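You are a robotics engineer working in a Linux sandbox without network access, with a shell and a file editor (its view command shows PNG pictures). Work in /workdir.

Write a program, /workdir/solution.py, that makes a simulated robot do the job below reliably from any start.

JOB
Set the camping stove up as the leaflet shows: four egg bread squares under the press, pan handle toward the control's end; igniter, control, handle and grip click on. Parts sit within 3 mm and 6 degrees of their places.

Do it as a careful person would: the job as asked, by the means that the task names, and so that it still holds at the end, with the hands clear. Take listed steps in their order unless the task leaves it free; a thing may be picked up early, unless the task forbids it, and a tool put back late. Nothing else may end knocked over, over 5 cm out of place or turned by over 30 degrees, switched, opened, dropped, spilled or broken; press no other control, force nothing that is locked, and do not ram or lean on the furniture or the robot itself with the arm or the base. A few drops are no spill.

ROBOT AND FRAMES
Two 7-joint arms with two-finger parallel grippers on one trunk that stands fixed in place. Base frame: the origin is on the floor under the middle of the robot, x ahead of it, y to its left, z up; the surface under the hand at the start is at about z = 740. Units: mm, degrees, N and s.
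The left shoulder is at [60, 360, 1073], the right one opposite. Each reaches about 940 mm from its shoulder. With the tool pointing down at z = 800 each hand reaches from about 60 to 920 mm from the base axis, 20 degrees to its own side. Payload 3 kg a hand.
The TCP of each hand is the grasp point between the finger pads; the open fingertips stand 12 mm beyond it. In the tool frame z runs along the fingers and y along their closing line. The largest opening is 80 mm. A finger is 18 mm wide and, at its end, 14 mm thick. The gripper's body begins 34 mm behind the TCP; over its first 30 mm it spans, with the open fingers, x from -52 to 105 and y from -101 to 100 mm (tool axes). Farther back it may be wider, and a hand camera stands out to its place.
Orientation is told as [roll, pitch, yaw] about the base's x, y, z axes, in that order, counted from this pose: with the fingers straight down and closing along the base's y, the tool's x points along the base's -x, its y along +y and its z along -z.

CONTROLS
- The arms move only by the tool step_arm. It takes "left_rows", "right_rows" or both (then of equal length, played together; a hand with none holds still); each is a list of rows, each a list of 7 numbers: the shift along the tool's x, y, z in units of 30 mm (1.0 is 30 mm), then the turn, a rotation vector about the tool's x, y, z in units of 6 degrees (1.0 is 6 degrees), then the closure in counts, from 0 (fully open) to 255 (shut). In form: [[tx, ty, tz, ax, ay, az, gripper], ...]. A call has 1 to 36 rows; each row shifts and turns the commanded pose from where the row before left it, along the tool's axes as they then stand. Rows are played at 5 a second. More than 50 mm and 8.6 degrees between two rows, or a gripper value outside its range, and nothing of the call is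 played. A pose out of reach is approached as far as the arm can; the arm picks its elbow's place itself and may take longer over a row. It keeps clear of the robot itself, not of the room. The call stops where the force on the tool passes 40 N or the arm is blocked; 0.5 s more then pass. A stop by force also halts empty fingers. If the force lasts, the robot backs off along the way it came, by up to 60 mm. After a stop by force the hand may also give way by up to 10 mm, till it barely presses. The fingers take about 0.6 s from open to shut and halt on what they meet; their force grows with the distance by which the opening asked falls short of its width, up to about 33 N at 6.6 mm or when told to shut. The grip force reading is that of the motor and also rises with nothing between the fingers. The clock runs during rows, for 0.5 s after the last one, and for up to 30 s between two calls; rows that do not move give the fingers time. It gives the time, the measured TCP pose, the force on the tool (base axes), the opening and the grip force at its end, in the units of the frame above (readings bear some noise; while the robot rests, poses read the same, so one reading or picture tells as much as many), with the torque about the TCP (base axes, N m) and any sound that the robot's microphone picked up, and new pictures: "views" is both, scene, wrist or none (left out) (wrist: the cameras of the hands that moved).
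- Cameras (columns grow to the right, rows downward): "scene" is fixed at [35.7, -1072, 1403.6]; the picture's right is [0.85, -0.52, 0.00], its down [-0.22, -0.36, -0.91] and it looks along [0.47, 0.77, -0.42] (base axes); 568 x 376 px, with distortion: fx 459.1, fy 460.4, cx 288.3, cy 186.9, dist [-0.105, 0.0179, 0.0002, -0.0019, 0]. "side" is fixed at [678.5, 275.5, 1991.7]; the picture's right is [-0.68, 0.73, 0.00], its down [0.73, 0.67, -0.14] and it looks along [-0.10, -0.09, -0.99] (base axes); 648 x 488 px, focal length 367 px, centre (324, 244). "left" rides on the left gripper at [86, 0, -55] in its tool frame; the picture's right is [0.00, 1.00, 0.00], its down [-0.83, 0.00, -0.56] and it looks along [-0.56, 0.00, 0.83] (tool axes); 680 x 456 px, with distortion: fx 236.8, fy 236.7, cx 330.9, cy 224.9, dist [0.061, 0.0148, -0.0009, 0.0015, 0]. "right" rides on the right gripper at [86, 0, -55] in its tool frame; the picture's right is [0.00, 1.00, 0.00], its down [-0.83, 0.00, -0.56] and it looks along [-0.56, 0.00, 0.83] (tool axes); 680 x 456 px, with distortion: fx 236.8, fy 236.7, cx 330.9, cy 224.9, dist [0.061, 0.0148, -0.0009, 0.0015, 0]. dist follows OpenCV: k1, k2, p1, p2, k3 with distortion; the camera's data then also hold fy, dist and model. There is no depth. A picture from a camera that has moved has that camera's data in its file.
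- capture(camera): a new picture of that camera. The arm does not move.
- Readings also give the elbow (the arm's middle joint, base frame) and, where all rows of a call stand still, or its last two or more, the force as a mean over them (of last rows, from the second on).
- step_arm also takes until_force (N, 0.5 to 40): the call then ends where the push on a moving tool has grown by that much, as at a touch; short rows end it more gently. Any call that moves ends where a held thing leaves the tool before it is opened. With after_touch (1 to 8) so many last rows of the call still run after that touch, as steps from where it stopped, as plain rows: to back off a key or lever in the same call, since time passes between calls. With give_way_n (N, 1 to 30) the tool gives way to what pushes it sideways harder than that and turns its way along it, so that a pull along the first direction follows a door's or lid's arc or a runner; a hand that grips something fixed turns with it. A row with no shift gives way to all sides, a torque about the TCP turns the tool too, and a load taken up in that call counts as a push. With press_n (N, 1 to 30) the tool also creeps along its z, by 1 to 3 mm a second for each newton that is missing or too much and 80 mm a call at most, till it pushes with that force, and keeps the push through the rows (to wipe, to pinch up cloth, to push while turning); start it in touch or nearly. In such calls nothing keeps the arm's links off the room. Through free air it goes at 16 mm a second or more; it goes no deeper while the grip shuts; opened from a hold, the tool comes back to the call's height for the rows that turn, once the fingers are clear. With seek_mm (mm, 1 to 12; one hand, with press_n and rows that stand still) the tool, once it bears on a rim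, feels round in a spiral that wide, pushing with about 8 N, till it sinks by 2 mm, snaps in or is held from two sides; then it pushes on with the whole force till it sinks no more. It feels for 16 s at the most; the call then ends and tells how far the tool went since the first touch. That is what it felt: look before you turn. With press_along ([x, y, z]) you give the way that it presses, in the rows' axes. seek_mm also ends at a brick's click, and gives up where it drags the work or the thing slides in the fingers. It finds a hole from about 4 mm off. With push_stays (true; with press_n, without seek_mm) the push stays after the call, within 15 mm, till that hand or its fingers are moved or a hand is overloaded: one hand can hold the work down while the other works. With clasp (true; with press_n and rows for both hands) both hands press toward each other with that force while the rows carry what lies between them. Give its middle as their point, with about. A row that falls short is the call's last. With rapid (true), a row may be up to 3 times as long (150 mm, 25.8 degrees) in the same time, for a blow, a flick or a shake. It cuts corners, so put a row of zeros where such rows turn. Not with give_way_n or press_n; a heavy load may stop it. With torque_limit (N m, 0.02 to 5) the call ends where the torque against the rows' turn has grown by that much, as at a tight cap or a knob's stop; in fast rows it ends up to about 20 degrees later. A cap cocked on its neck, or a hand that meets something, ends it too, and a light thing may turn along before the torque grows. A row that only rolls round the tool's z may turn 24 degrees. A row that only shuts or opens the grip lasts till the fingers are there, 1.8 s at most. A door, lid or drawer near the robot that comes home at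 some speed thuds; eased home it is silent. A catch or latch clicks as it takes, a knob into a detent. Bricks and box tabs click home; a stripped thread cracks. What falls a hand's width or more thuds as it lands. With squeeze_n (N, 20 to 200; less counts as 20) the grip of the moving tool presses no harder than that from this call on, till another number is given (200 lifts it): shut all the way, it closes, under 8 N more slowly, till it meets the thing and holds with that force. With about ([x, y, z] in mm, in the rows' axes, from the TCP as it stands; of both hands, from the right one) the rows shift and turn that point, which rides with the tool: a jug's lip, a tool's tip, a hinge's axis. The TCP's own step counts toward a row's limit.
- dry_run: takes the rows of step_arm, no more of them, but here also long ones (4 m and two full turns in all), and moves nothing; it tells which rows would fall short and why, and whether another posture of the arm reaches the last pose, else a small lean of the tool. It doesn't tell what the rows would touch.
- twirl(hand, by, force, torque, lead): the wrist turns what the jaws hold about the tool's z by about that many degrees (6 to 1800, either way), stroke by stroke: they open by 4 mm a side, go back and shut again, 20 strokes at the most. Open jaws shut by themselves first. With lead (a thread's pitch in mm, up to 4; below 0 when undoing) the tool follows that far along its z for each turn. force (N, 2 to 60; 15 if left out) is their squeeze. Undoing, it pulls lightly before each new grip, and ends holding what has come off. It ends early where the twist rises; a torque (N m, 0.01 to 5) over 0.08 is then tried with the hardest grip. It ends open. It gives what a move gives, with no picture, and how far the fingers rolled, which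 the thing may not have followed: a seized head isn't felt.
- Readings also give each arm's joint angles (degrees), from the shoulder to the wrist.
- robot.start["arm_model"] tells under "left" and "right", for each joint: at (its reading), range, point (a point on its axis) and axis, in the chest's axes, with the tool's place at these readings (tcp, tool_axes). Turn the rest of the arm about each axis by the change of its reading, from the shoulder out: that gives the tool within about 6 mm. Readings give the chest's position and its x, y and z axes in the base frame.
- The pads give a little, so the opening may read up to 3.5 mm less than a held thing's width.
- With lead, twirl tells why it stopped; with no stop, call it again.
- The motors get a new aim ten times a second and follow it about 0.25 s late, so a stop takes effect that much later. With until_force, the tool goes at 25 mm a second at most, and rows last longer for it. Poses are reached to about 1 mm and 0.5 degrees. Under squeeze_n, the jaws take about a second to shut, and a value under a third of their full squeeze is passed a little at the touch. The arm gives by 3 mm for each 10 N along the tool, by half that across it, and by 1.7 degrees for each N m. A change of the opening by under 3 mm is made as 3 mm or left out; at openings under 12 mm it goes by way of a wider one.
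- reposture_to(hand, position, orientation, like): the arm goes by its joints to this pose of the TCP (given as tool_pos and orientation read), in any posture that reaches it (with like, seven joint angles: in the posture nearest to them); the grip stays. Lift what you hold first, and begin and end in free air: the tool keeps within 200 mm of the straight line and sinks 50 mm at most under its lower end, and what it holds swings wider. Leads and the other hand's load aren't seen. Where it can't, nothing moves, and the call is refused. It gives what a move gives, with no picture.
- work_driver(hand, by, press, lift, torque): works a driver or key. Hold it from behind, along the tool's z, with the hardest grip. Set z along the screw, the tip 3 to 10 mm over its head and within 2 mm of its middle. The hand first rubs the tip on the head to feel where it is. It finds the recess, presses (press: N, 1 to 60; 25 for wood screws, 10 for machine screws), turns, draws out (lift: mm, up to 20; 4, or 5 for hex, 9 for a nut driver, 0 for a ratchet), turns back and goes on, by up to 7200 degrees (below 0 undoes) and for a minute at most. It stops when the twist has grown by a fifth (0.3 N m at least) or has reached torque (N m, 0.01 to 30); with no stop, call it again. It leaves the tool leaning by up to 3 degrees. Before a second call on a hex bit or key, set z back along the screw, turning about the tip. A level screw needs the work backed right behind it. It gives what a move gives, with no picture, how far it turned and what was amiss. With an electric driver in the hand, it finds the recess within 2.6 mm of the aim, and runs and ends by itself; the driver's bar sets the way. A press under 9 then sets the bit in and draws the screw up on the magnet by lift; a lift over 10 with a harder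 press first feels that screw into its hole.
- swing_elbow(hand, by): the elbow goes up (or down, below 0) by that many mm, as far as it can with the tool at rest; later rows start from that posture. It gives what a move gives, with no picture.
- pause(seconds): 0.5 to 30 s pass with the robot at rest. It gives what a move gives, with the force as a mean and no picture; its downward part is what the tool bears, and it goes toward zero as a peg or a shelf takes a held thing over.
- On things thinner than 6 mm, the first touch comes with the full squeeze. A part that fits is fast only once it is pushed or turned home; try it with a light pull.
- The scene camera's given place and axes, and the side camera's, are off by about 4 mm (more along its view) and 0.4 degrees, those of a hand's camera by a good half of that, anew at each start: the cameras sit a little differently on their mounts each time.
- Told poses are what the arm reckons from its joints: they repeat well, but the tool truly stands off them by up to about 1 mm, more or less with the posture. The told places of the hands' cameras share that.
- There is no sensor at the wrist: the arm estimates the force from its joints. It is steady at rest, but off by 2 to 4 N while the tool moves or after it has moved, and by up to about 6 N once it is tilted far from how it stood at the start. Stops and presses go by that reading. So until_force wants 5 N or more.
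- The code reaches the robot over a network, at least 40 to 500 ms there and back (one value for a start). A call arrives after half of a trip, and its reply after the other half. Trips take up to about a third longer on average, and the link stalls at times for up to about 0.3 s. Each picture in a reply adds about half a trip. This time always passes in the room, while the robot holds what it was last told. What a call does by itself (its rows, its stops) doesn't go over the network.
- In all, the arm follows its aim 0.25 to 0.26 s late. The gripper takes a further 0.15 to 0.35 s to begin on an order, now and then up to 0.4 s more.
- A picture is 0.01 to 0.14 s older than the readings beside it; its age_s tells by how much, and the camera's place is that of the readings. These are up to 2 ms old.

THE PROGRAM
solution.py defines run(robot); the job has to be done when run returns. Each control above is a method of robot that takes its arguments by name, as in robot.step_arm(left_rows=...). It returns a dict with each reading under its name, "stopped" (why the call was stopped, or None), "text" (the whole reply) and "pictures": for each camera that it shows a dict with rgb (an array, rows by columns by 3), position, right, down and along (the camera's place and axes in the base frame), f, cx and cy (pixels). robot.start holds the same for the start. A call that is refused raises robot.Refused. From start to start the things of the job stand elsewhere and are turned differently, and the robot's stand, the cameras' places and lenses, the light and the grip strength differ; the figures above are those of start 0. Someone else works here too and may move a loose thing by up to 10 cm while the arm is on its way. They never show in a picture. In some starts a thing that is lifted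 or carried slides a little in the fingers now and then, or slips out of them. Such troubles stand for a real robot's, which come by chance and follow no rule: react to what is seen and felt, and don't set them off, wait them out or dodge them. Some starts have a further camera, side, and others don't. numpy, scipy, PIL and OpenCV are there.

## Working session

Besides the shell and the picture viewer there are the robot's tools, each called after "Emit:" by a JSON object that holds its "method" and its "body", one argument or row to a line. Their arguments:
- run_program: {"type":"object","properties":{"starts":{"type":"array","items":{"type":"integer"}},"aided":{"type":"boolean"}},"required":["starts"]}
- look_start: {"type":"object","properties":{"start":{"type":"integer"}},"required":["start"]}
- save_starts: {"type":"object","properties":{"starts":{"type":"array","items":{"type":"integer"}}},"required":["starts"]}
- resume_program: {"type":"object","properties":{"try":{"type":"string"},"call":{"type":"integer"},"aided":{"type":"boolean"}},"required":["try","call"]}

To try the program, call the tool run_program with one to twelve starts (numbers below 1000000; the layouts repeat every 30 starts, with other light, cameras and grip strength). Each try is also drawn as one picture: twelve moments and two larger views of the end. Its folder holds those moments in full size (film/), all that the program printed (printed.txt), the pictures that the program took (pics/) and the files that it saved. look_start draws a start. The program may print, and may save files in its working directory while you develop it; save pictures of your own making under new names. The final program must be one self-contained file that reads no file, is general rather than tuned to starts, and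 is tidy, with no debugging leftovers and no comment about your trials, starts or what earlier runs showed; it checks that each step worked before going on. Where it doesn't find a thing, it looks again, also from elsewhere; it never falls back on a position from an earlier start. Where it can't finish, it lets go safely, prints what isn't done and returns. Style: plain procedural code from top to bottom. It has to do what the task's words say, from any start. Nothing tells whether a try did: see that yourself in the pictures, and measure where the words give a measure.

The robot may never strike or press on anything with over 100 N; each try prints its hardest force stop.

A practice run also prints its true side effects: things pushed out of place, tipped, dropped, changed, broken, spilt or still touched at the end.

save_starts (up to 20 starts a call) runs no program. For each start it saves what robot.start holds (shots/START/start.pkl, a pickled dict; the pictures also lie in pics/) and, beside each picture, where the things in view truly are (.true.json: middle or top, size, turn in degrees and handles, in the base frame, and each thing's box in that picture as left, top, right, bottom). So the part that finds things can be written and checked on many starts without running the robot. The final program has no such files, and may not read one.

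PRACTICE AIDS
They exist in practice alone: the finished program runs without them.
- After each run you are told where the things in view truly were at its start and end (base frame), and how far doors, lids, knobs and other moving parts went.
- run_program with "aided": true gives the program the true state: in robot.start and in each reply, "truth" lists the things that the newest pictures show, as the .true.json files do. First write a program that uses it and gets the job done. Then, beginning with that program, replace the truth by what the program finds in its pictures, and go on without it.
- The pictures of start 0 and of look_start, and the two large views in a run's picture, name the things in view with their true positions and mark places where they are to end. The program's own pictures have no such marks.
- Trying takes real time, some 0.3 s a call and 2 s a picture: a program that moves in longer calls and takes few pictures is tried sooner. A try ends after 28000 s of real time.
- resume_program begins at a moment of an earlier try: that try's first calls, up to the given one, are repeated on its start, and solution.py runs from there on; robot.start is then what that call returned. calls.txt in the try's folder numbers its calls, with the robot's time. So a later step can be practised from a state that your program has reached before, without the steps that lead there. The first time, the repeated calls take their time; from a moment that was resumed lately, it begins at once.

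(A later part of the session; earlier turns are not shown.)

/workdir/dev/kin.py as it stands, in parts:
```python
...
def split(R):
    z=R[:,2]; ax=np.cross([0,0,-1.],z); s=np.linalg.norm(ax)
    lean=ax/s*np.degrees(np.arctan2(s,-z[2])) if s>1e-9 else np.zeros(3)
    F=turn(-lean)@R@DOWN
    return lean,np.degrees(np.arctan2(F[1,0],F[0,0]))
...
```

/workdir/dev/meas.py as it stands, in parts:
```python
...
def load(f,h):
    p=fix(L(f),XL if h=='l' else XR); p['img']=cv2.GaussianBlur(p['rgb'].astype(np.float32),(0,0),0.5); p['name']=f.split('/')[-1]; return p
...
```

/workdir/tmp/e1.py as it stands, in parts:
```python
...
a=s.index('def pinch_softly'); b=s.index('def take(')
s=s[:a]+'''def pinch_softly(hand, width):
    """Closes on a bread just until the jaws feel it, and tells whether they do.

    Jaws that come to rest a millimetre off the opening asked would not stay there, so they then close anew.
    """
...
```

Emit:
{"method": "run_program", "body": {
  "starts": [46,47,48,49,60,61,62,63]
}}

```text
start 46: the program ran to its end; ended at 1129 s after 527 calls; force stops 0; side effects: none; picture: runs/053_start46/film.png
truly, at the start (base frame, mm): camping stove middle [647.0, -14.0, 778.0], turned -88.0 degrees; drip bowl middle [614.0, 468.0, 747.0], turned 75.0 degrees; burner base middle [582.0, -258.0, 751.0], turned -89.0 degrees; flame ring middle [473.0, 38.0, 745.0], turned -1.0 degrees; flame cover middle [730.0, -331.0, 747.0], turned -11.0 degrees; pot stand middle [871.0, 454.0, 763.0], turned 97.0 degrees; griddle pan middle [533.0, 228.0, 756.0], turned -11.0 degrees; egg bread square middle [796.0, 134.0, 749.0], turned -65.0 degrees; egg bread square middle [799.0, 59.0, 749.0], turned -91.0 degrees; egg bread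 square middle [792.0, -22.0, 749.0], turned -88.0 degrees; egg bread square middle [797.0, -101.0, 749.0], turned -81.0 degrees; bread press middle [770.0, 276.0, 757.0], turned -78.0 degrees; igniter middle [544.0, -182.0, 747.0], turned 125.0 degrees; gas control middle [766.0, -251.0, 750.0], turned -78.0 degrees; griddle handle middle [691.0, -180.0, 748.0], turned 168.0 degrees; press grip middle [649.0, -271.0, 753.0], turned 119.0 degrees
truly, at the end (base frame, mm): camping stove middle [647.0, -15.0, 778.0], turned -88.0 degrees; drip bowl middle [638.0, 14.0, 805.0], turned 1.0 degrees; burner base middle [639.0, 15.0, 813.0], turned 2.0 degrees; flame ring middle [640.0, 14.0, 825.0], turned -44.0 degrees; flame cover middle [640.0, 14.0, 833.0], turned -115.0 degrees; pot stand middle [639.0, 14.0, 824.0], turned -178.0 degrees; griddle pan middle [639.0, -1.0, 864.0], turned -88.0 degrees; egg bread square middle [603.0, -22.0, 861.0], turned 2.0 degrees; egg bread square middle [600.0, 52.0, 861.0], turned 92.0 degrees; egg bread square middle [675.0, 54.0, 861.0], turned -178.0 degrees; egg bread square middle [677.0, -20.0, 861.0], turned 2.0 degrees; bread press middle [639.0, 14.0, 887.0], turned -89.0 degrees; igniter middle [599.0, 14.0, 814.0], turned -60.0 degrees; gas control middle [587.0, -105.0, 809.0], turned -88.0 degrees; griddle handle middle [644.0, -136.0, 878.0], turned -88.0 degrees; press grip middle [639.0, 14.0, 905.0], turned -14.0 degrees
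The stove is set up.

start 47: the program ran to its end; ended at 1140 s after 553 calls; force stops 0; side effects: none; picture: runs/053_start47/film.png
truly, at the start (base frame, mm): camping stove middle [597.0, 72.0, 778.0], turned -91.0 degrees; drip bowl middle [607.0, 546.0, 747.0], turned 164.0 degrees; burner base middle [399.0, -39.0, 751.0], turned -88.0 degrees; flame ring middle [574.0, -117.0, 745.0], turned 117.0 degrees; flame cover middle [720.0, -242.0, 747.0], turned 113.0 degrees; pot stand middle [842.0, 565.0, 763.0], turned 140.0 degrees; griddle pan middle [626.0, 298.0, 756.0], turned 177.0 degrees; egg bread square middle [801.0, 245.0, 749.0], turned -154.0 degrees; egg bread square middle [797.0, 160.0, 749.0], turned -106.0 degrees; egg bread square middle [803.0, 76.0, 749.0], turned -95.0 degrees; egg bread square middle [805.0, 9.0, 749.0], turned -91.0 degrees; bread press middle [878.0, 369.0, 757.0], turned 86.0 degrees; igniter middle [878.0, -203.0, 747.0], turned -105.0 degrees; gas control middle [803.0, -113.0, 750.0], turned 159.0 degrees; griddle handle middle [740.0, -88.0, 748.0], turned 87.0 degrees; press grip middle [824.0, -245.0, 753.0], turned 89.0 degrees
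truly, at the end (base frame, mm): camping stove middle [597.0, 72.0, 778.0], turned -91.0 degrees; drip bowl middle [591.0, 103.0, 805.0], turned 133.0 degrees; burner base middle [591.0, 102.0, 813.0], turned -89.0 degrees; flame ring middle [591.0, 102.0, 825.0], turned -169.0 degrees; flame cover middle [592.0, 103.0, 833.0], turned 52.0 degrees; pot stand middle [591.0, 103.0, 824.0], turned -2.0 degrees; griddle pan middle [591.0, 86.0, 864.0], turned -91.0 degrees; egg bread square middle [629.0, 140.0, 861.0], turned 179.0 degrees; egg bread square middle [554.0, 141.0, 861.0], turned -91.0 degrees; egg bread square middle [629.0, 66.0, 861.0], turned -1.0 degrees; egg bread square middle [552.0, 66.0, 861.0], turned 179.0 degrees; bread press middle [591.0, 103.0, 887.0], turned -91.0 degrees; igniter middle [551.0, 103.0, 814.0], turned -3.0 degrees; gas control middle [534.0, -15.0, 809.0], turned -91.0 degrees; griddle handle middle [589.0, -49.0, 878.0], turned -91.0 degrees; press grip middle [591.0, 103.0, 905.0], turned -62.0 degrees
stand: it is no longer in the hand
The stove is set up.

start 48: the program ran to its end; ended at 951 s after 548 calls; force stops 0; side effects: none; picture: runs/053_start48/film.png
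truly, at the start (base frame, mm): camping stove middle [560.0, 17.0, 778.0], turned -5.0 degrees; drip bowl middle [659.0, 420.0, 747.0], turned -84.0 degrees; burner base middle [671.0, -147.0, 751.0], turned 73.0 degrees; flame ring middle [593.0, -246.0, 745.0], turned 82.0 degrees; flame cover middle [714.0, -247.0, 747.0], turned 76.0 degrees; pot stand middle [915.0, 477.0, 763.0], turned 148.0 degrees; griddle pan middle [598.0, 226.0, 756.0], turned -2.0 degrees; egg bread square middle [749.0, 180.0, 749.0], turned 30.0 degrees; egg bread square middle [738.0, 36.0, 749.0], turned -92.0 degrees; egg bread square middle [793.0, -89.0, 749.0], turned 179.0 degrees; egg bread square middle [831.0, -214.0, 749.0], turned 130.0 degrees; bread press middle [919.0, 268.0, 757.0], turned -153.0 degrees; igniter middle [394.0, -167.0, 747.0], turned -88.0 degrees; gas control middle [816.0, -3.0, 750.0], turned 77.0 degrees; griddle handle middle [503.0, -124.0, 748.0], turned -177.0 degrees; press grip middle [824.0, -307.0, 753.0], turned -159.0 degrees
truly, at the end (base frame, mm): camping stove middle [560.0, 17.0, 778.0], turned -5.0 degrees; drip bowl middle [531.0, 13.0, 805.0], turned -118.0 degrees; burner base middle [530.0, 13.0, 813.0], turned -22.0 degrees; flame ring middle [530.0, 13.0, 825.0], turned 153.0 degrees; flame cover middle [531.0, 14.0, 833.0], turned 102.0 degrees; pot stand middle [530.0, 12.0, 824.0], turned -94.0 degrees; griddle pan middle [545.0, 12.0, 864.0], turned -5.0 degrees; egg bread square middle [489.0, -20.0, 861.0], turned 175.0 degrees; egg bread square middle [570.0, 48.0, 861.0], turned -96.0 degrees; egg bread square middle [562.0, -28.0, 861.0], turned 85.0 degrees; egg bread square middle [494.0, 54.0, 861.0], turned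 175.0 degrees; bread press middle [530.0, 13.0, 887.0], turned -95.0 degrees; igniter middle [526.0, -27.0, 814.0], turned -94.0 degrees; gas control middle [643.0, -52.0, 809.0], turned -4.0 degrees; griddle handle middle [680.0, 0.0, 878.0], turned -5.0 degrees; press grip middle [530.0, 13.0, 905.0], turned -44.0 degrees
bread 1: it is no longer where it was
The stove is set up.

start 49: the program ran to its end; ended at 987 s after 532 calls; force stops 0; side effects: none; picture: runs/053_start49/film.png
truly, at the start (base frame, mm): camping stove middle [619.0, 67.0, 778.0], turned -87.0 degrees; drip bowl middle [538.0, 516.0, 747.0], turned -144.0 degrees; burner base middle [578.0, -194.0, 751.0], turned -89.0 degrees; flame ring middle [865.0, -268.0, 745.0], turned 5.0 degrees; flame cover middle [477.0, -154.0, 747.0], turned 164.0 degrees; pot stand middle [880.0, 510.0, 763.0], turned -33.0 degrees; griddle pan middle [571.0, 290.0, 756.0], turned -2.0 degrees; egg bread square middle [775.0, 177.0, 749.0], turned -72.0 degrees; egg bread square middle [584.0, -113.0, 749.0], turned 6.0 degrees; egg bread square middle [755.0, -266.0, 749.0], turned -80.0 degrees; egg bread square middle [691.0, -121.0, 749.0], turned -29.0 degrees; bread press middle [764.0, 308.0, 757.0], turned -93.0 degrees; igniter middle [500.0, -247.0, 747.0], turned -142.0 degrees; gas control middle [792.0, -58.0, 750.0], turned 142.0 degrees; griddle handle middle [430.0, 84.0, 748.0], turned 108.0 degrees; press grip middle [668.0, -235.0, 753.0], turned -157.0 degrees
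truly, at the end (base frame, mm): camping stove middle [619.0, 67.0, 778.0], turned -87.0 degrees; drip bowl middle [611.0, 96.0, 805.0], turned 159.0 degrees; burner base middle [611.0, 96.0, 813.0], turned -132.0 degrees; flame ring middle [611.0, 96.0, 825.0], turned 67.0 degrees; flame cover middle [611.0, 96.0, 833.0], turned 106.0 degrees; pot stand middle [611.0, 96.0, 824.0], turned 93.0 degrees; griddle pan middle [611.0, 80.0, 864.0], turned -87.0 degrees; egg bread square middle [574.0, 58.0, 861.0], turned 3.0 degrees; egg bread square middle [647.0, 136.0, 861.0], turned 93.0 degrees; egg bread square middle [572.0, 131.0, 861.0], turned -177.0 degrees; egg bread square middle [650.0, 60.0, 861.0], turned 3.0 degrees; bread press middle [611.0, 97.0, 887.0], turned -87.0 degrees; igniter middle [570.0, 94.0, 814.0], turned -40.0 degrees; gas control middle [561.0, -24.0, 809.0], turned -86.0 degrees; griddle handle middle [618.0, -55.0, 878.0], turned -87.0 degrees; press grip middle [611.0, 97.0, 905.0], turned 161.0 degrees
The stove is set up.

start 60: the program ran to its end; ended at 1304 s after 589 calls; force stops 0; side effects: none; picture: runs/053_start60/film.png
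truly, at the start (base frame, mm): camping stove middle [602.0, 65.0, 778.0], turned 179.0 degrees; drip bowl middle [574.0, 537.0, 747.0], turned -92.0 degrees; burner base middle [627.0, -206.0, 751.0], turned 85.0 degrees; flame ring middle [591.0, -105.0, 745.0], turned -21.0 degrees; flame cover middle [770.0, -264.0, 747.0], turned 65.0 degrees; pot stand middle [854.0, 519.0, 763.0], turned -160.0 degrees; griddle pan middle [508.0, 315.0, 756.0], turned 10.0 degrees; egg bread square middle [706.0, 320.0, 749.0], turned -178.0 degrees; egg bread square middle [773.0, 121.0, 749.0], turned -127.0 degrees; egg bread square middle [778.0, 26.0, 749.0], turned -80.0 degrees; egg bread square middle [752.0, -153.0, 749.0], turned -91.0 degrees; bread press middle [911.0, 309.0, 757.0], turned -170.0 degrees; igniter middle [389.0, -196.0, 747.0], turned -2.0 degrees; gas control middle [773.0, -58.0, 750.0], turned -67.0 degrees; griddle handle middle [441.0, -125.0, 748.0], turned 91.0 degrees; press grip middle [934.0, -265.0, 753.0], turned -136.0 degrees
truly, at the end (base frame, mm): camping stove middle [602.0, 65.0, 778.0], turned 179.0 degrees; drip bowl middle [633.0, 71.0, 805.0], turned -153.0 degrees; burner base middle [633.0, 71.0, 813.0], turned 9.0 degrees; flame ring middle [634.0, 71.0, 825.0], turned -8.0 degrees; flame cover middle [633.0, 71.0, 833.0], turned 34.0 degrees; pot stand middle [633.0, 71.0, 824.0], turned -91.0 degrees; griddle pan middle [615.0, 70.0, 864.0], turned 179.0 degrees; egg bread square middle [667.0, 33.0, 861.0], turned 179.0 degrees; egg bread square middle [594.0, 109.0, 861.0], turned 179.0 degrees; egg bread square middle [593.0, 35.0, 861.0], turned -91.0 degrees; egg bread square middle [670.0, 108.0, 861.0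], turned 89.0 degrees; bread press middle [631.0, 70.0, 887.0], turned 89.0 degrees; igniter middle [633.0, 111.0, 814.0], turned -65.0 degrees; gas control middle [515.0, 128.0, 809.0], turned 180.0 degrees; griddle handle middle [480.0, 74.0, 878.0], turned 178.0 degrees; press grip middle [631.0, 70.0, 905.0], turned -15.0 degrees
igniter: it is no longer where it was
making way: it did not follow the fingers
The stove is set up.

start 61: the program ran to its end; ended at 1053 s after 558 calls; force stops 0; side effects: none; picture: runs/053_start61/film.png
truly, at the start (base frame, mm): camping stove middle [641.0, -40.0, 778.0], turned -91.0 degrees; drip bowl middle [464.0, 401.0, 747.0], turned 14.0 degrees; burner base middle [546.0, -285.0, 751.0], turned -77.0 degrees; flame ring middle [390.0, -220.0, 745.0], turned -131.0 degrees; flame cover middle [785.0, -395.0, 747.0], turned 81.0 degrees; pot stand middle [894.0, 412.0, 763.0], turned -130.0 degrees; griddle pan middle [618.0, 193.0, 756.0], turned 4.0 degrees; egg bread square middle [787.0, 62.0, 749.0], turned -87.0 degrees; egg bread square middle [790.0, -33.0, 749.0], turned 45.0 degrees; egg bread square middle [632.0, -304.0, 749.0], turned -89.0 degrees; egg bread square middle [713.0, -289.0, 749.0], turned -84.0 degrees; bread press middle [823.0, 203.0, 757.0], turned -91.0 degrees; igniter middle [450.0, -25.0, 747.0], turned -151.0 degrees; gas control middle [406.0, -119.0, 750.0], turned 45.0 degrees; griddle handle middle [666.0, -202.0, 748.0], turned 7.0 degrees; press grip middle [712.0, -387.0, 753.0], turned 111.0 degrees
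truly, at the end (base frame, mm): camping stove middle [641.0, -40.0, 778.0], turned -90.0 degrees; drip bowl middle [634.0, -11.0, 805.0], turned -77.0 degrees; burner base middle [634.0, -11.0, 813.0], turned -47.0 degrees; flame ring middle [634.0, -10.0, 825.0], turned 169.0 degrees; flame cover middle [635.0, -11.0, 833.0], turned -9.0 degrees; pot stand middle [635.0, -11.0, 824.0], turned -1.0 degrees; griddle pan middle [633.0, -27.0, 864.0], turned -90.0 degrees; egg bread square middle [670.0, -46.0, 861.0], turned 0.0 degrees; egg bread square middle [671.0, 27.0, 861.0], turned 180.0 degrees; egg bread square middle [595.0, -48.0, 861.0], turned -90.0 degrees; egg bread square middle [597.0, 28.0, 861.0], turned -90.0 degrees; bread press middle [634.0, -10.0, 887.0], turned 0.0 degrees; igniter middle [594.0, -10.0, 814.0], turned 28.0 degrees; gas control middle [578.0, -128.0, 809.0], turned -91.0 degrees; griddle handle middle [633.0, -162.0, 878.0], turned -90.0 degrees; press grip middle [634.0, -10.0, 905.0], turned 21.0 degrees
handle: it is no longer in the hand
The stove is set up.

start 62: the program ran to its end; ended at 1043 s after 576 calls; force stops 0; side effects: none; picture: runs/053_start62/film.png
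truly, at the start (base frame, mm): camping stove middle [628.0, 64.0, 778.0], turned -97.0 degrees; drip bowl middle [497.0, 525.0, 747.0], turned 179.0 degrees; burner base middle [472.0, -188.0, 751.0], turned -107.0 degrees; flame ring middle [711.0, -296.0, 745.0], turned -79.0 degrees; flame cover middle [722.0, -201.0, 747.0], turned -95.0 degrees; pot stand middle [858.0, 495.0, 763.0], turned -99.0 degrees; griddle pan middle [577.0, 318.0, 756.0], turned -177.0 degrees; egg bread square middle [806.0, 148.0, 749.0], turned -83.0 degrees; egg bread square middle [805.0, -67.0, 749.0], turned 74.0 degrees; egg bread square middle [794.0, 55.0, 749.0], turned -88.0 degrees; egg bread square middle [606.0, -179.0, 749.0], turned 13.0 degrees; bread press middle [817.0, 313.0, 757.0], turned -85.0 degrees; igniter middle [741.0, -114.0, 747.0], turned 61.0 degrees; gas control middle [933.0, -282.0, 750.0], turned -36.0 degrees; griddle handle middle [438.0, 117.0, 748.0], turned 89.0 degrees; press grip middle [791.0, -233.0, 753.0], turned 93.0 degrees
truly, at the end (base frame, mm): camping stove middle [628.0, 64.0, 778.0], turned -97.0 degrees; drip bowl middle [625.0, 94.0, 805.0], turned 108.0 degrees; burner base middle [625.0, 95.0, 813.0], turned -172.0 degrees; flame ring middle [625.0, 94.0, 825.0], turned -176.0 degrees; flame cover middle [626.0, 95.0, 833.0], turned -147.0 degrees; pot stand middle [625.0, 95.0, 824.0], turned -6.0 degrees; griddle pan middle [622.0, 78.0, 864.0], turned -97.0 degrees; egg bread square middle [657.0, 52.0, 861.0], turned 83.0 degrees; egg bread square middle [666.0, 126.0, 861.0], turned 173.0 degrees; egg bread square middle [591.0, 137.0, 861.0], turned 83.0 degrees; egg bread square middle [582.0, 63.0, 861.0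], turned -7.0 degrees; bread press middle [623.0, 95.0, 887.0], turned -7.0 degrees; igniter middle [585.0, 100.0, 814.0], turned -39.0 degrees; gas control middle [555.0, -15.0, 809.0], turned -97.0 degrees; griddle handle middle [605.0, -56.0, 878.0], turned -98.0 degrees; press grip middle [623.0, 95.0, 905.0], turned 71.0 degrees
handle: it is no longer in the hand
The stove is set up.

start 63: the program ran to its end; ended at 1166 s after 644 calls; force stops 0; side effects: none; picture: runs/053_start63/film.png
truly, at the start (base frame, mm): camping stove middle [652.0, 58.0, 778.0], turned -90.0 degrees; drip bowl middle [635.0, 526.0, 747.0], turned -99.0 degrees; burner base middle [552.0, -148.0, 751.0], turned -51.0 degrees; flame ring middle [451.0, -23.0, 745.0], turned -36.0 degrees; flame cover middle [761.0, -190.0, 747.0], turned -98.0 degrees; pot stand middle [839.0, 508.0, 763.0], turned -90.0 degrees; griddle pan middle [565.0, 311.0, 756.0], turned 168.0 degrees; egg bread square middle [802.0, 175.0, 749.0], turned -84.0 degrees; egg bread square middle [795.0, 94.0, 749.0], turned -83.0 degrees; egg bread square middle [802.0, 19.0, 749.0], turned -87.0 degrees; egg bread square middle [800.0, -113.0, 749.0], turned -99.0 degrees; bread press middle [792.0, 320.0, 757.0], turned 75.0 degrees; igniter middle [450.0, -232.0, 747.0], turned 119.0 degrees; gas control middle [786.0, -309.0, 750.0], turned 123.0 degrees; griddle handle middle [696.0, -241.0, 748.0], turned 93.0 degrees; press grip middle [892.0, -299.0, 753.0], turned -9.0 degrees
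truly, at the end (base frame, mm): camping stove middle [652.0, 58.0, 778.0], turned -90.0 degrees; drip bowl middle [647.0, 88.0, 805.0], turned -129.0 degrees; burner base middle [646.0, 88.0, 813.0], turned -126.0 degrees; flame ring middle [647.0, 87.0, 825.0], turned -51.0 degrees; flame cover middle [647.0, 88.0, 833.0], turned -147.0 degrees; pot stand middle [646.0, 87.0, 824.0], turned 0.0 degrees; griddle pan middle [646.0, 71.0, 864.0], turned -90.0 degrees; egg bread square middle [684.0, 51.0, 861.0], turned 90.0 degrees; egg bread square middle [683.0, 126.0, 861.0], turned 0.0 degrees; egg bread square middle [609.0, 52.0, 861.0], turned 0.0 degrees; egg bread square middle [609.0, 125.0, 861.0], turned -90.0 degrees; bread press middle [646.0, 88.0, 887.0], turned 0.0 degrees; igniter middle [606.0, 88.0, 814.0], turned -45.0 degrees; gas control middle [590.0, -30.0, 809.0], turned -91.0 degrees; griddle handle middle [646.0, -64.0, 878.0], turned -90.0 degrees; press grip middle [646.0, 88.0, 905.0], turned -114.0 degrees
igniter: it is no longer where it was
making way: it is no longer where it was
The stove is set up.
```

```bash
cd /workdir; cmp solution.py keep/solution052.py && echo same; python3 dev/judge.py <<'E'
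46 stove 647 -15 778 -88; bowl 638 14 805 0; base 639 15 813 0; ring 640 14 825 0; cover 640 14 833 0; stand 639 14 824 -178; pan 639 -1 864 -88; bread 603 -22 861 2; bread 600 52 861 92; bread 675 54 861 -178; bread 677 -20 861 2; press 639 14 887 -89; igniter 599 14 814 0; control 587 -105 809 -88; handle 644 -136 878 -88; grip 639 14 905 0
47 stove 597 72 778 -91; bowl 591 103 805 0; base 591 102 813 0; ring 591 102 825 0; cover 592 103 833 0; stand 591 103 824 -2; pan 591 86 864 -91; bread 629 140 861 179; bread 554 141 861 -91; bread 629 66 861 -1; bread 552 66 861 179; press 591 103 887 -91; igniter 551 103 814 0; control 534 -15 809 -91; handle 589 -49 878 -91; grip 591 103 905 0
48 stove 560 17 778 -5; bowl 531 13 805 0; base 530 13 813 0; ring 530 13 825 0; cover 531 14 833 0; stand 530 12 824 -94; pan 545 12 864 -5; bread 489 -20 861 175; bread 570 48 861 -96; bread 562 -28 861 85; bread 494 54 861 175; press 530 13 887 -95; igniter 526 -27 814 0; control 643 -52 809 -4; handle 680 0 878 -5; grip 530 13 905 0
49 stove 619 67 778 -87; bowl 611 96 805 0; base 611 96 813 0; ring 611 96 825 0; cover 611 96 833 0; stand 611 96 824 93; pan 611 80 864 -87; bread 574 58 861 3; bread 647 136 861 93; bread 572 131 861 -177; bread 650 60 861 3; press 611 97 887 -87; igniter 570 94 814 0; control 561 -24 809 -86; handle 618 -55 878 -87; grip 611 97 905 0
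60 stove 602 65 778 179; bowl 633 71 805 0; base 633 71 813 0; ring 634 71 825 0; cover 633 71 833 0; stand 633 71 824 -91; pan 615 70 864 179; bread 667 33 861 179; bread 594 109 861 179; bread 593 35 861 -91; bread 670 108 861 89; press 631 70 887 89; igniter 633 111 814 0; control 515 128 809 180; handle 480 74 878 178; grip 631 70 905 0
61 stove 641 -40 778 -90; bowl 634 -11 805 0; base 634 -11 813 0; ring 634 -10 825 0; cover 635 -11 833 0; stand 635 -11 824 -1; pan 633 -27 864 -90; bread 670 -46 861 0; bread 671 27 861 180; bread 595 -48 861 -90; bread 597 28 861 -90; press 634 -10 887 0; igniter 594 -10 814 0; control 578 -128 809 -91; handle 633 -162 878 -90; grip 634 -10 905 0
62 stove 628 64 778 -97; bowl 625 94 805 0; base 625 95 813 0; ring 625 94 825 0; cover 626 95 833 0; stand 625 95 824 -6; pan 622 78 864 -97; bread 657 52 861 83; bread 666 126 861 173; bread 591 137 861 83; bread 582 63 861 -7; press 623 95 887 -7; igniter 585 100 814 0; control 555 -15 809 -97; handle 605 -56 878 -98; grip 623 95 905 0
63 stove 652 58 778 -90; bowl 647 88 805 0; base 646 88 813 0; ring 647 87 825 0; cover 647 88 833 0; stand 646 87 824 0; pan 646 71 864 -90; bread 684 51 861 90; bread 683 126 861 0; bread 609 52 861 0; bread 609 125 861 -90; press 646 88 887 0; igniter 606 88 814 0; control 590 -30 809 -91; handle 646 -64 878 -90; grip 646 88 905 0
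E
awk 'length>120' solution.py | wc -l; grep -nE "open\(|pickle|truth|TODO|debug|start [0-9]|run [0-9]" solution.py; sed -n 1,30p solution.py; python3 -m pyflakes solution.py 2>&1 | head
```

```text
same
46 bowl 1.2, base 0.3, ring 1.3, cover 1.3, stand 0.7/0, pan 0.9/0, bread 2.2/0, bread 1.0/0, bread 0.4/0, bread 1.7/0, press 0.7/-1, igniter 0.7, control 1.1/0, handle 0.7/0, grip 0.7
47 bowl 1.0, base 0.5, ring 0.5, cover 1.7, stand 1.0/-1, pan 0.9/0, bread 1.0/0, bread 0.8/0, bread 2.6/0, bread 0.9/0, press 1.0/0, igniter 0.5, control 0.5/0, handle 1.2/0, grip 1.0
48 bowl 1.5, base 0.6, ring 0.6, cover 2.0, stand 0.8/1, pan 1.2/0, bread 1.6/0, bread 1.2/-1, bread 1.7/0, bread 1.5/0, press 0.6/0, igniter 0.2, control 0.9/1, handle 0.7/0, grip 0.6
49 bowl 0.8, base 0.8, ring 0.8, cover 0.8, stand 0.8/0, pan 0.3/0, bread 1.3/0, bread 1.0/0, bread 1.6/0, bread 1.0/0, press 0.7/0, igniter 0.7, control 0.7/1, handle 0.5/0, grip 0.7
60 bowl 1.0, base 1.0, ring 1.9, cover 1.0, stand 1.0/0, pan 1.9/0, bread 2.1/0, bread 1.4/0, bread 1.0/0, bread 0.6/0, press 1.9/0, igniter 0.5, control 0.5/1, handle 1.2/-1, grip 1.9
61 bowl 1.0, base 1.0, ring 0.0, cover 1.4, stand 1.4/-1, pan 1.1/0, bread 2.3/0, bread 0.8/0, bread 1.5/0, bread 0.7/0, press 0.0/0, igniter 0.0, control 1.0/-1, handle 1.1/0, grip 0.0
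62 bowl 0.7, base 0.5, ring 0.7, cover 1.3, stand 0.5/1, pan 0.7/0, bread 0.9/0, bread 1.5/0, bread 1.1/0, bread 1.4/0, press 1.7/0, igniter 0.5, control 1.1/0, handle 0.5/-1, grip 1.7
63 bowl 2.0, base 1.0, ring 2.2, cover 2.0, stand 1.4/0, pan 1.1/0, bread 1.5/0, bread 0.6/0, bread 2.3/0, bread 1.7/0, press 1.0/0, igniter 1.0, control 0.0/-1, handle 1.1/0, grip 1.0
0
"""Sets up the camping stove as its leaflet shows.

The hand cameras find the parts by colour and measure them by their edges. Each grip
and each path is checked against a height map of the table before the arm moves, and
each part is measured again once it is in its place. Units: mm, degrees, N.
"""
import contextlib
import itertools

import cv2
import numpy as np
from numpy.linalg import inv as inverse
from scipy.spatial import KDTree
from scipy.spatial.transform import Rotation

SIDE = {'left': 1, 'right': -1}
DOWN = np.diag([-1.0, 1.0, -1.0])
UP = np.array([0.0, 0.0, 1.0])
LENS = np.array([86.0, 0.0, -55.0])
TABLE = 740.0

# All that the program has learnt about the robot and the room.
W = {}


# ---------------------------------------------------------------- poses

def vec(*values):
    return np.array(values, float)
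python3.13: No module named pyflakes
```

View /workdir/runs/053_start62/film.png

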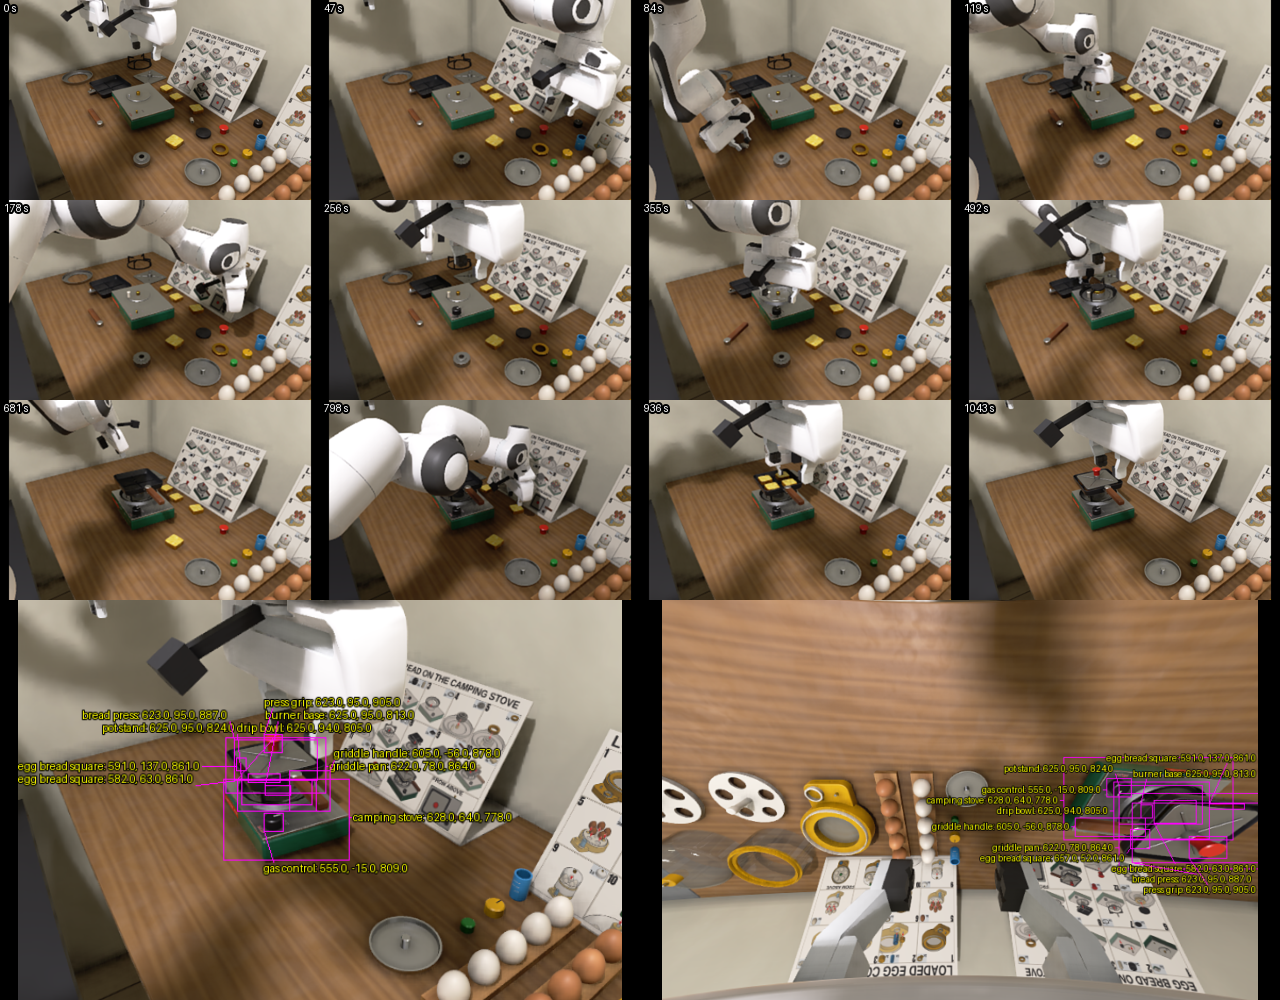

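```bash
cd /workdir && python3 - <<'E'
import glob,json,cv2,numpy as np
T=[]
for d in ['052_start43','052_start44','053_start47','053_start48','053_start60','053_start61','053_start62','053_start63']:
    d='runs/'+d
    fs=[f for f in sorted(glob.glob(d+'/pics/*.png'),key=lambda f:int(f.split('/')[-1].split('_')[0])) if not f.split('/')[-1].startswith('000')]
    P=[np.array(json.load(open(f[:-4]+'.json'))['position']) for f in fs]
    for k in range(1,len(fs)):
        if np.linalg.norm(P[k]-P[0])<4:
            im=cv2.resize(cv2.imread(fs[k-1])[60:420,140:520],(266,252)); cv2.putText(im,d[-2:],(3,18),0,.7,(255,255,255),2); T.append(im)
while len(T)%5: T.append(T[0]*0)
cv2.imwrite('tmp/a.png',np.vstack([np.hstack(T[i:i+5]) for i in range(0,len(T),5)]))
E
```

```text
(no output)
```

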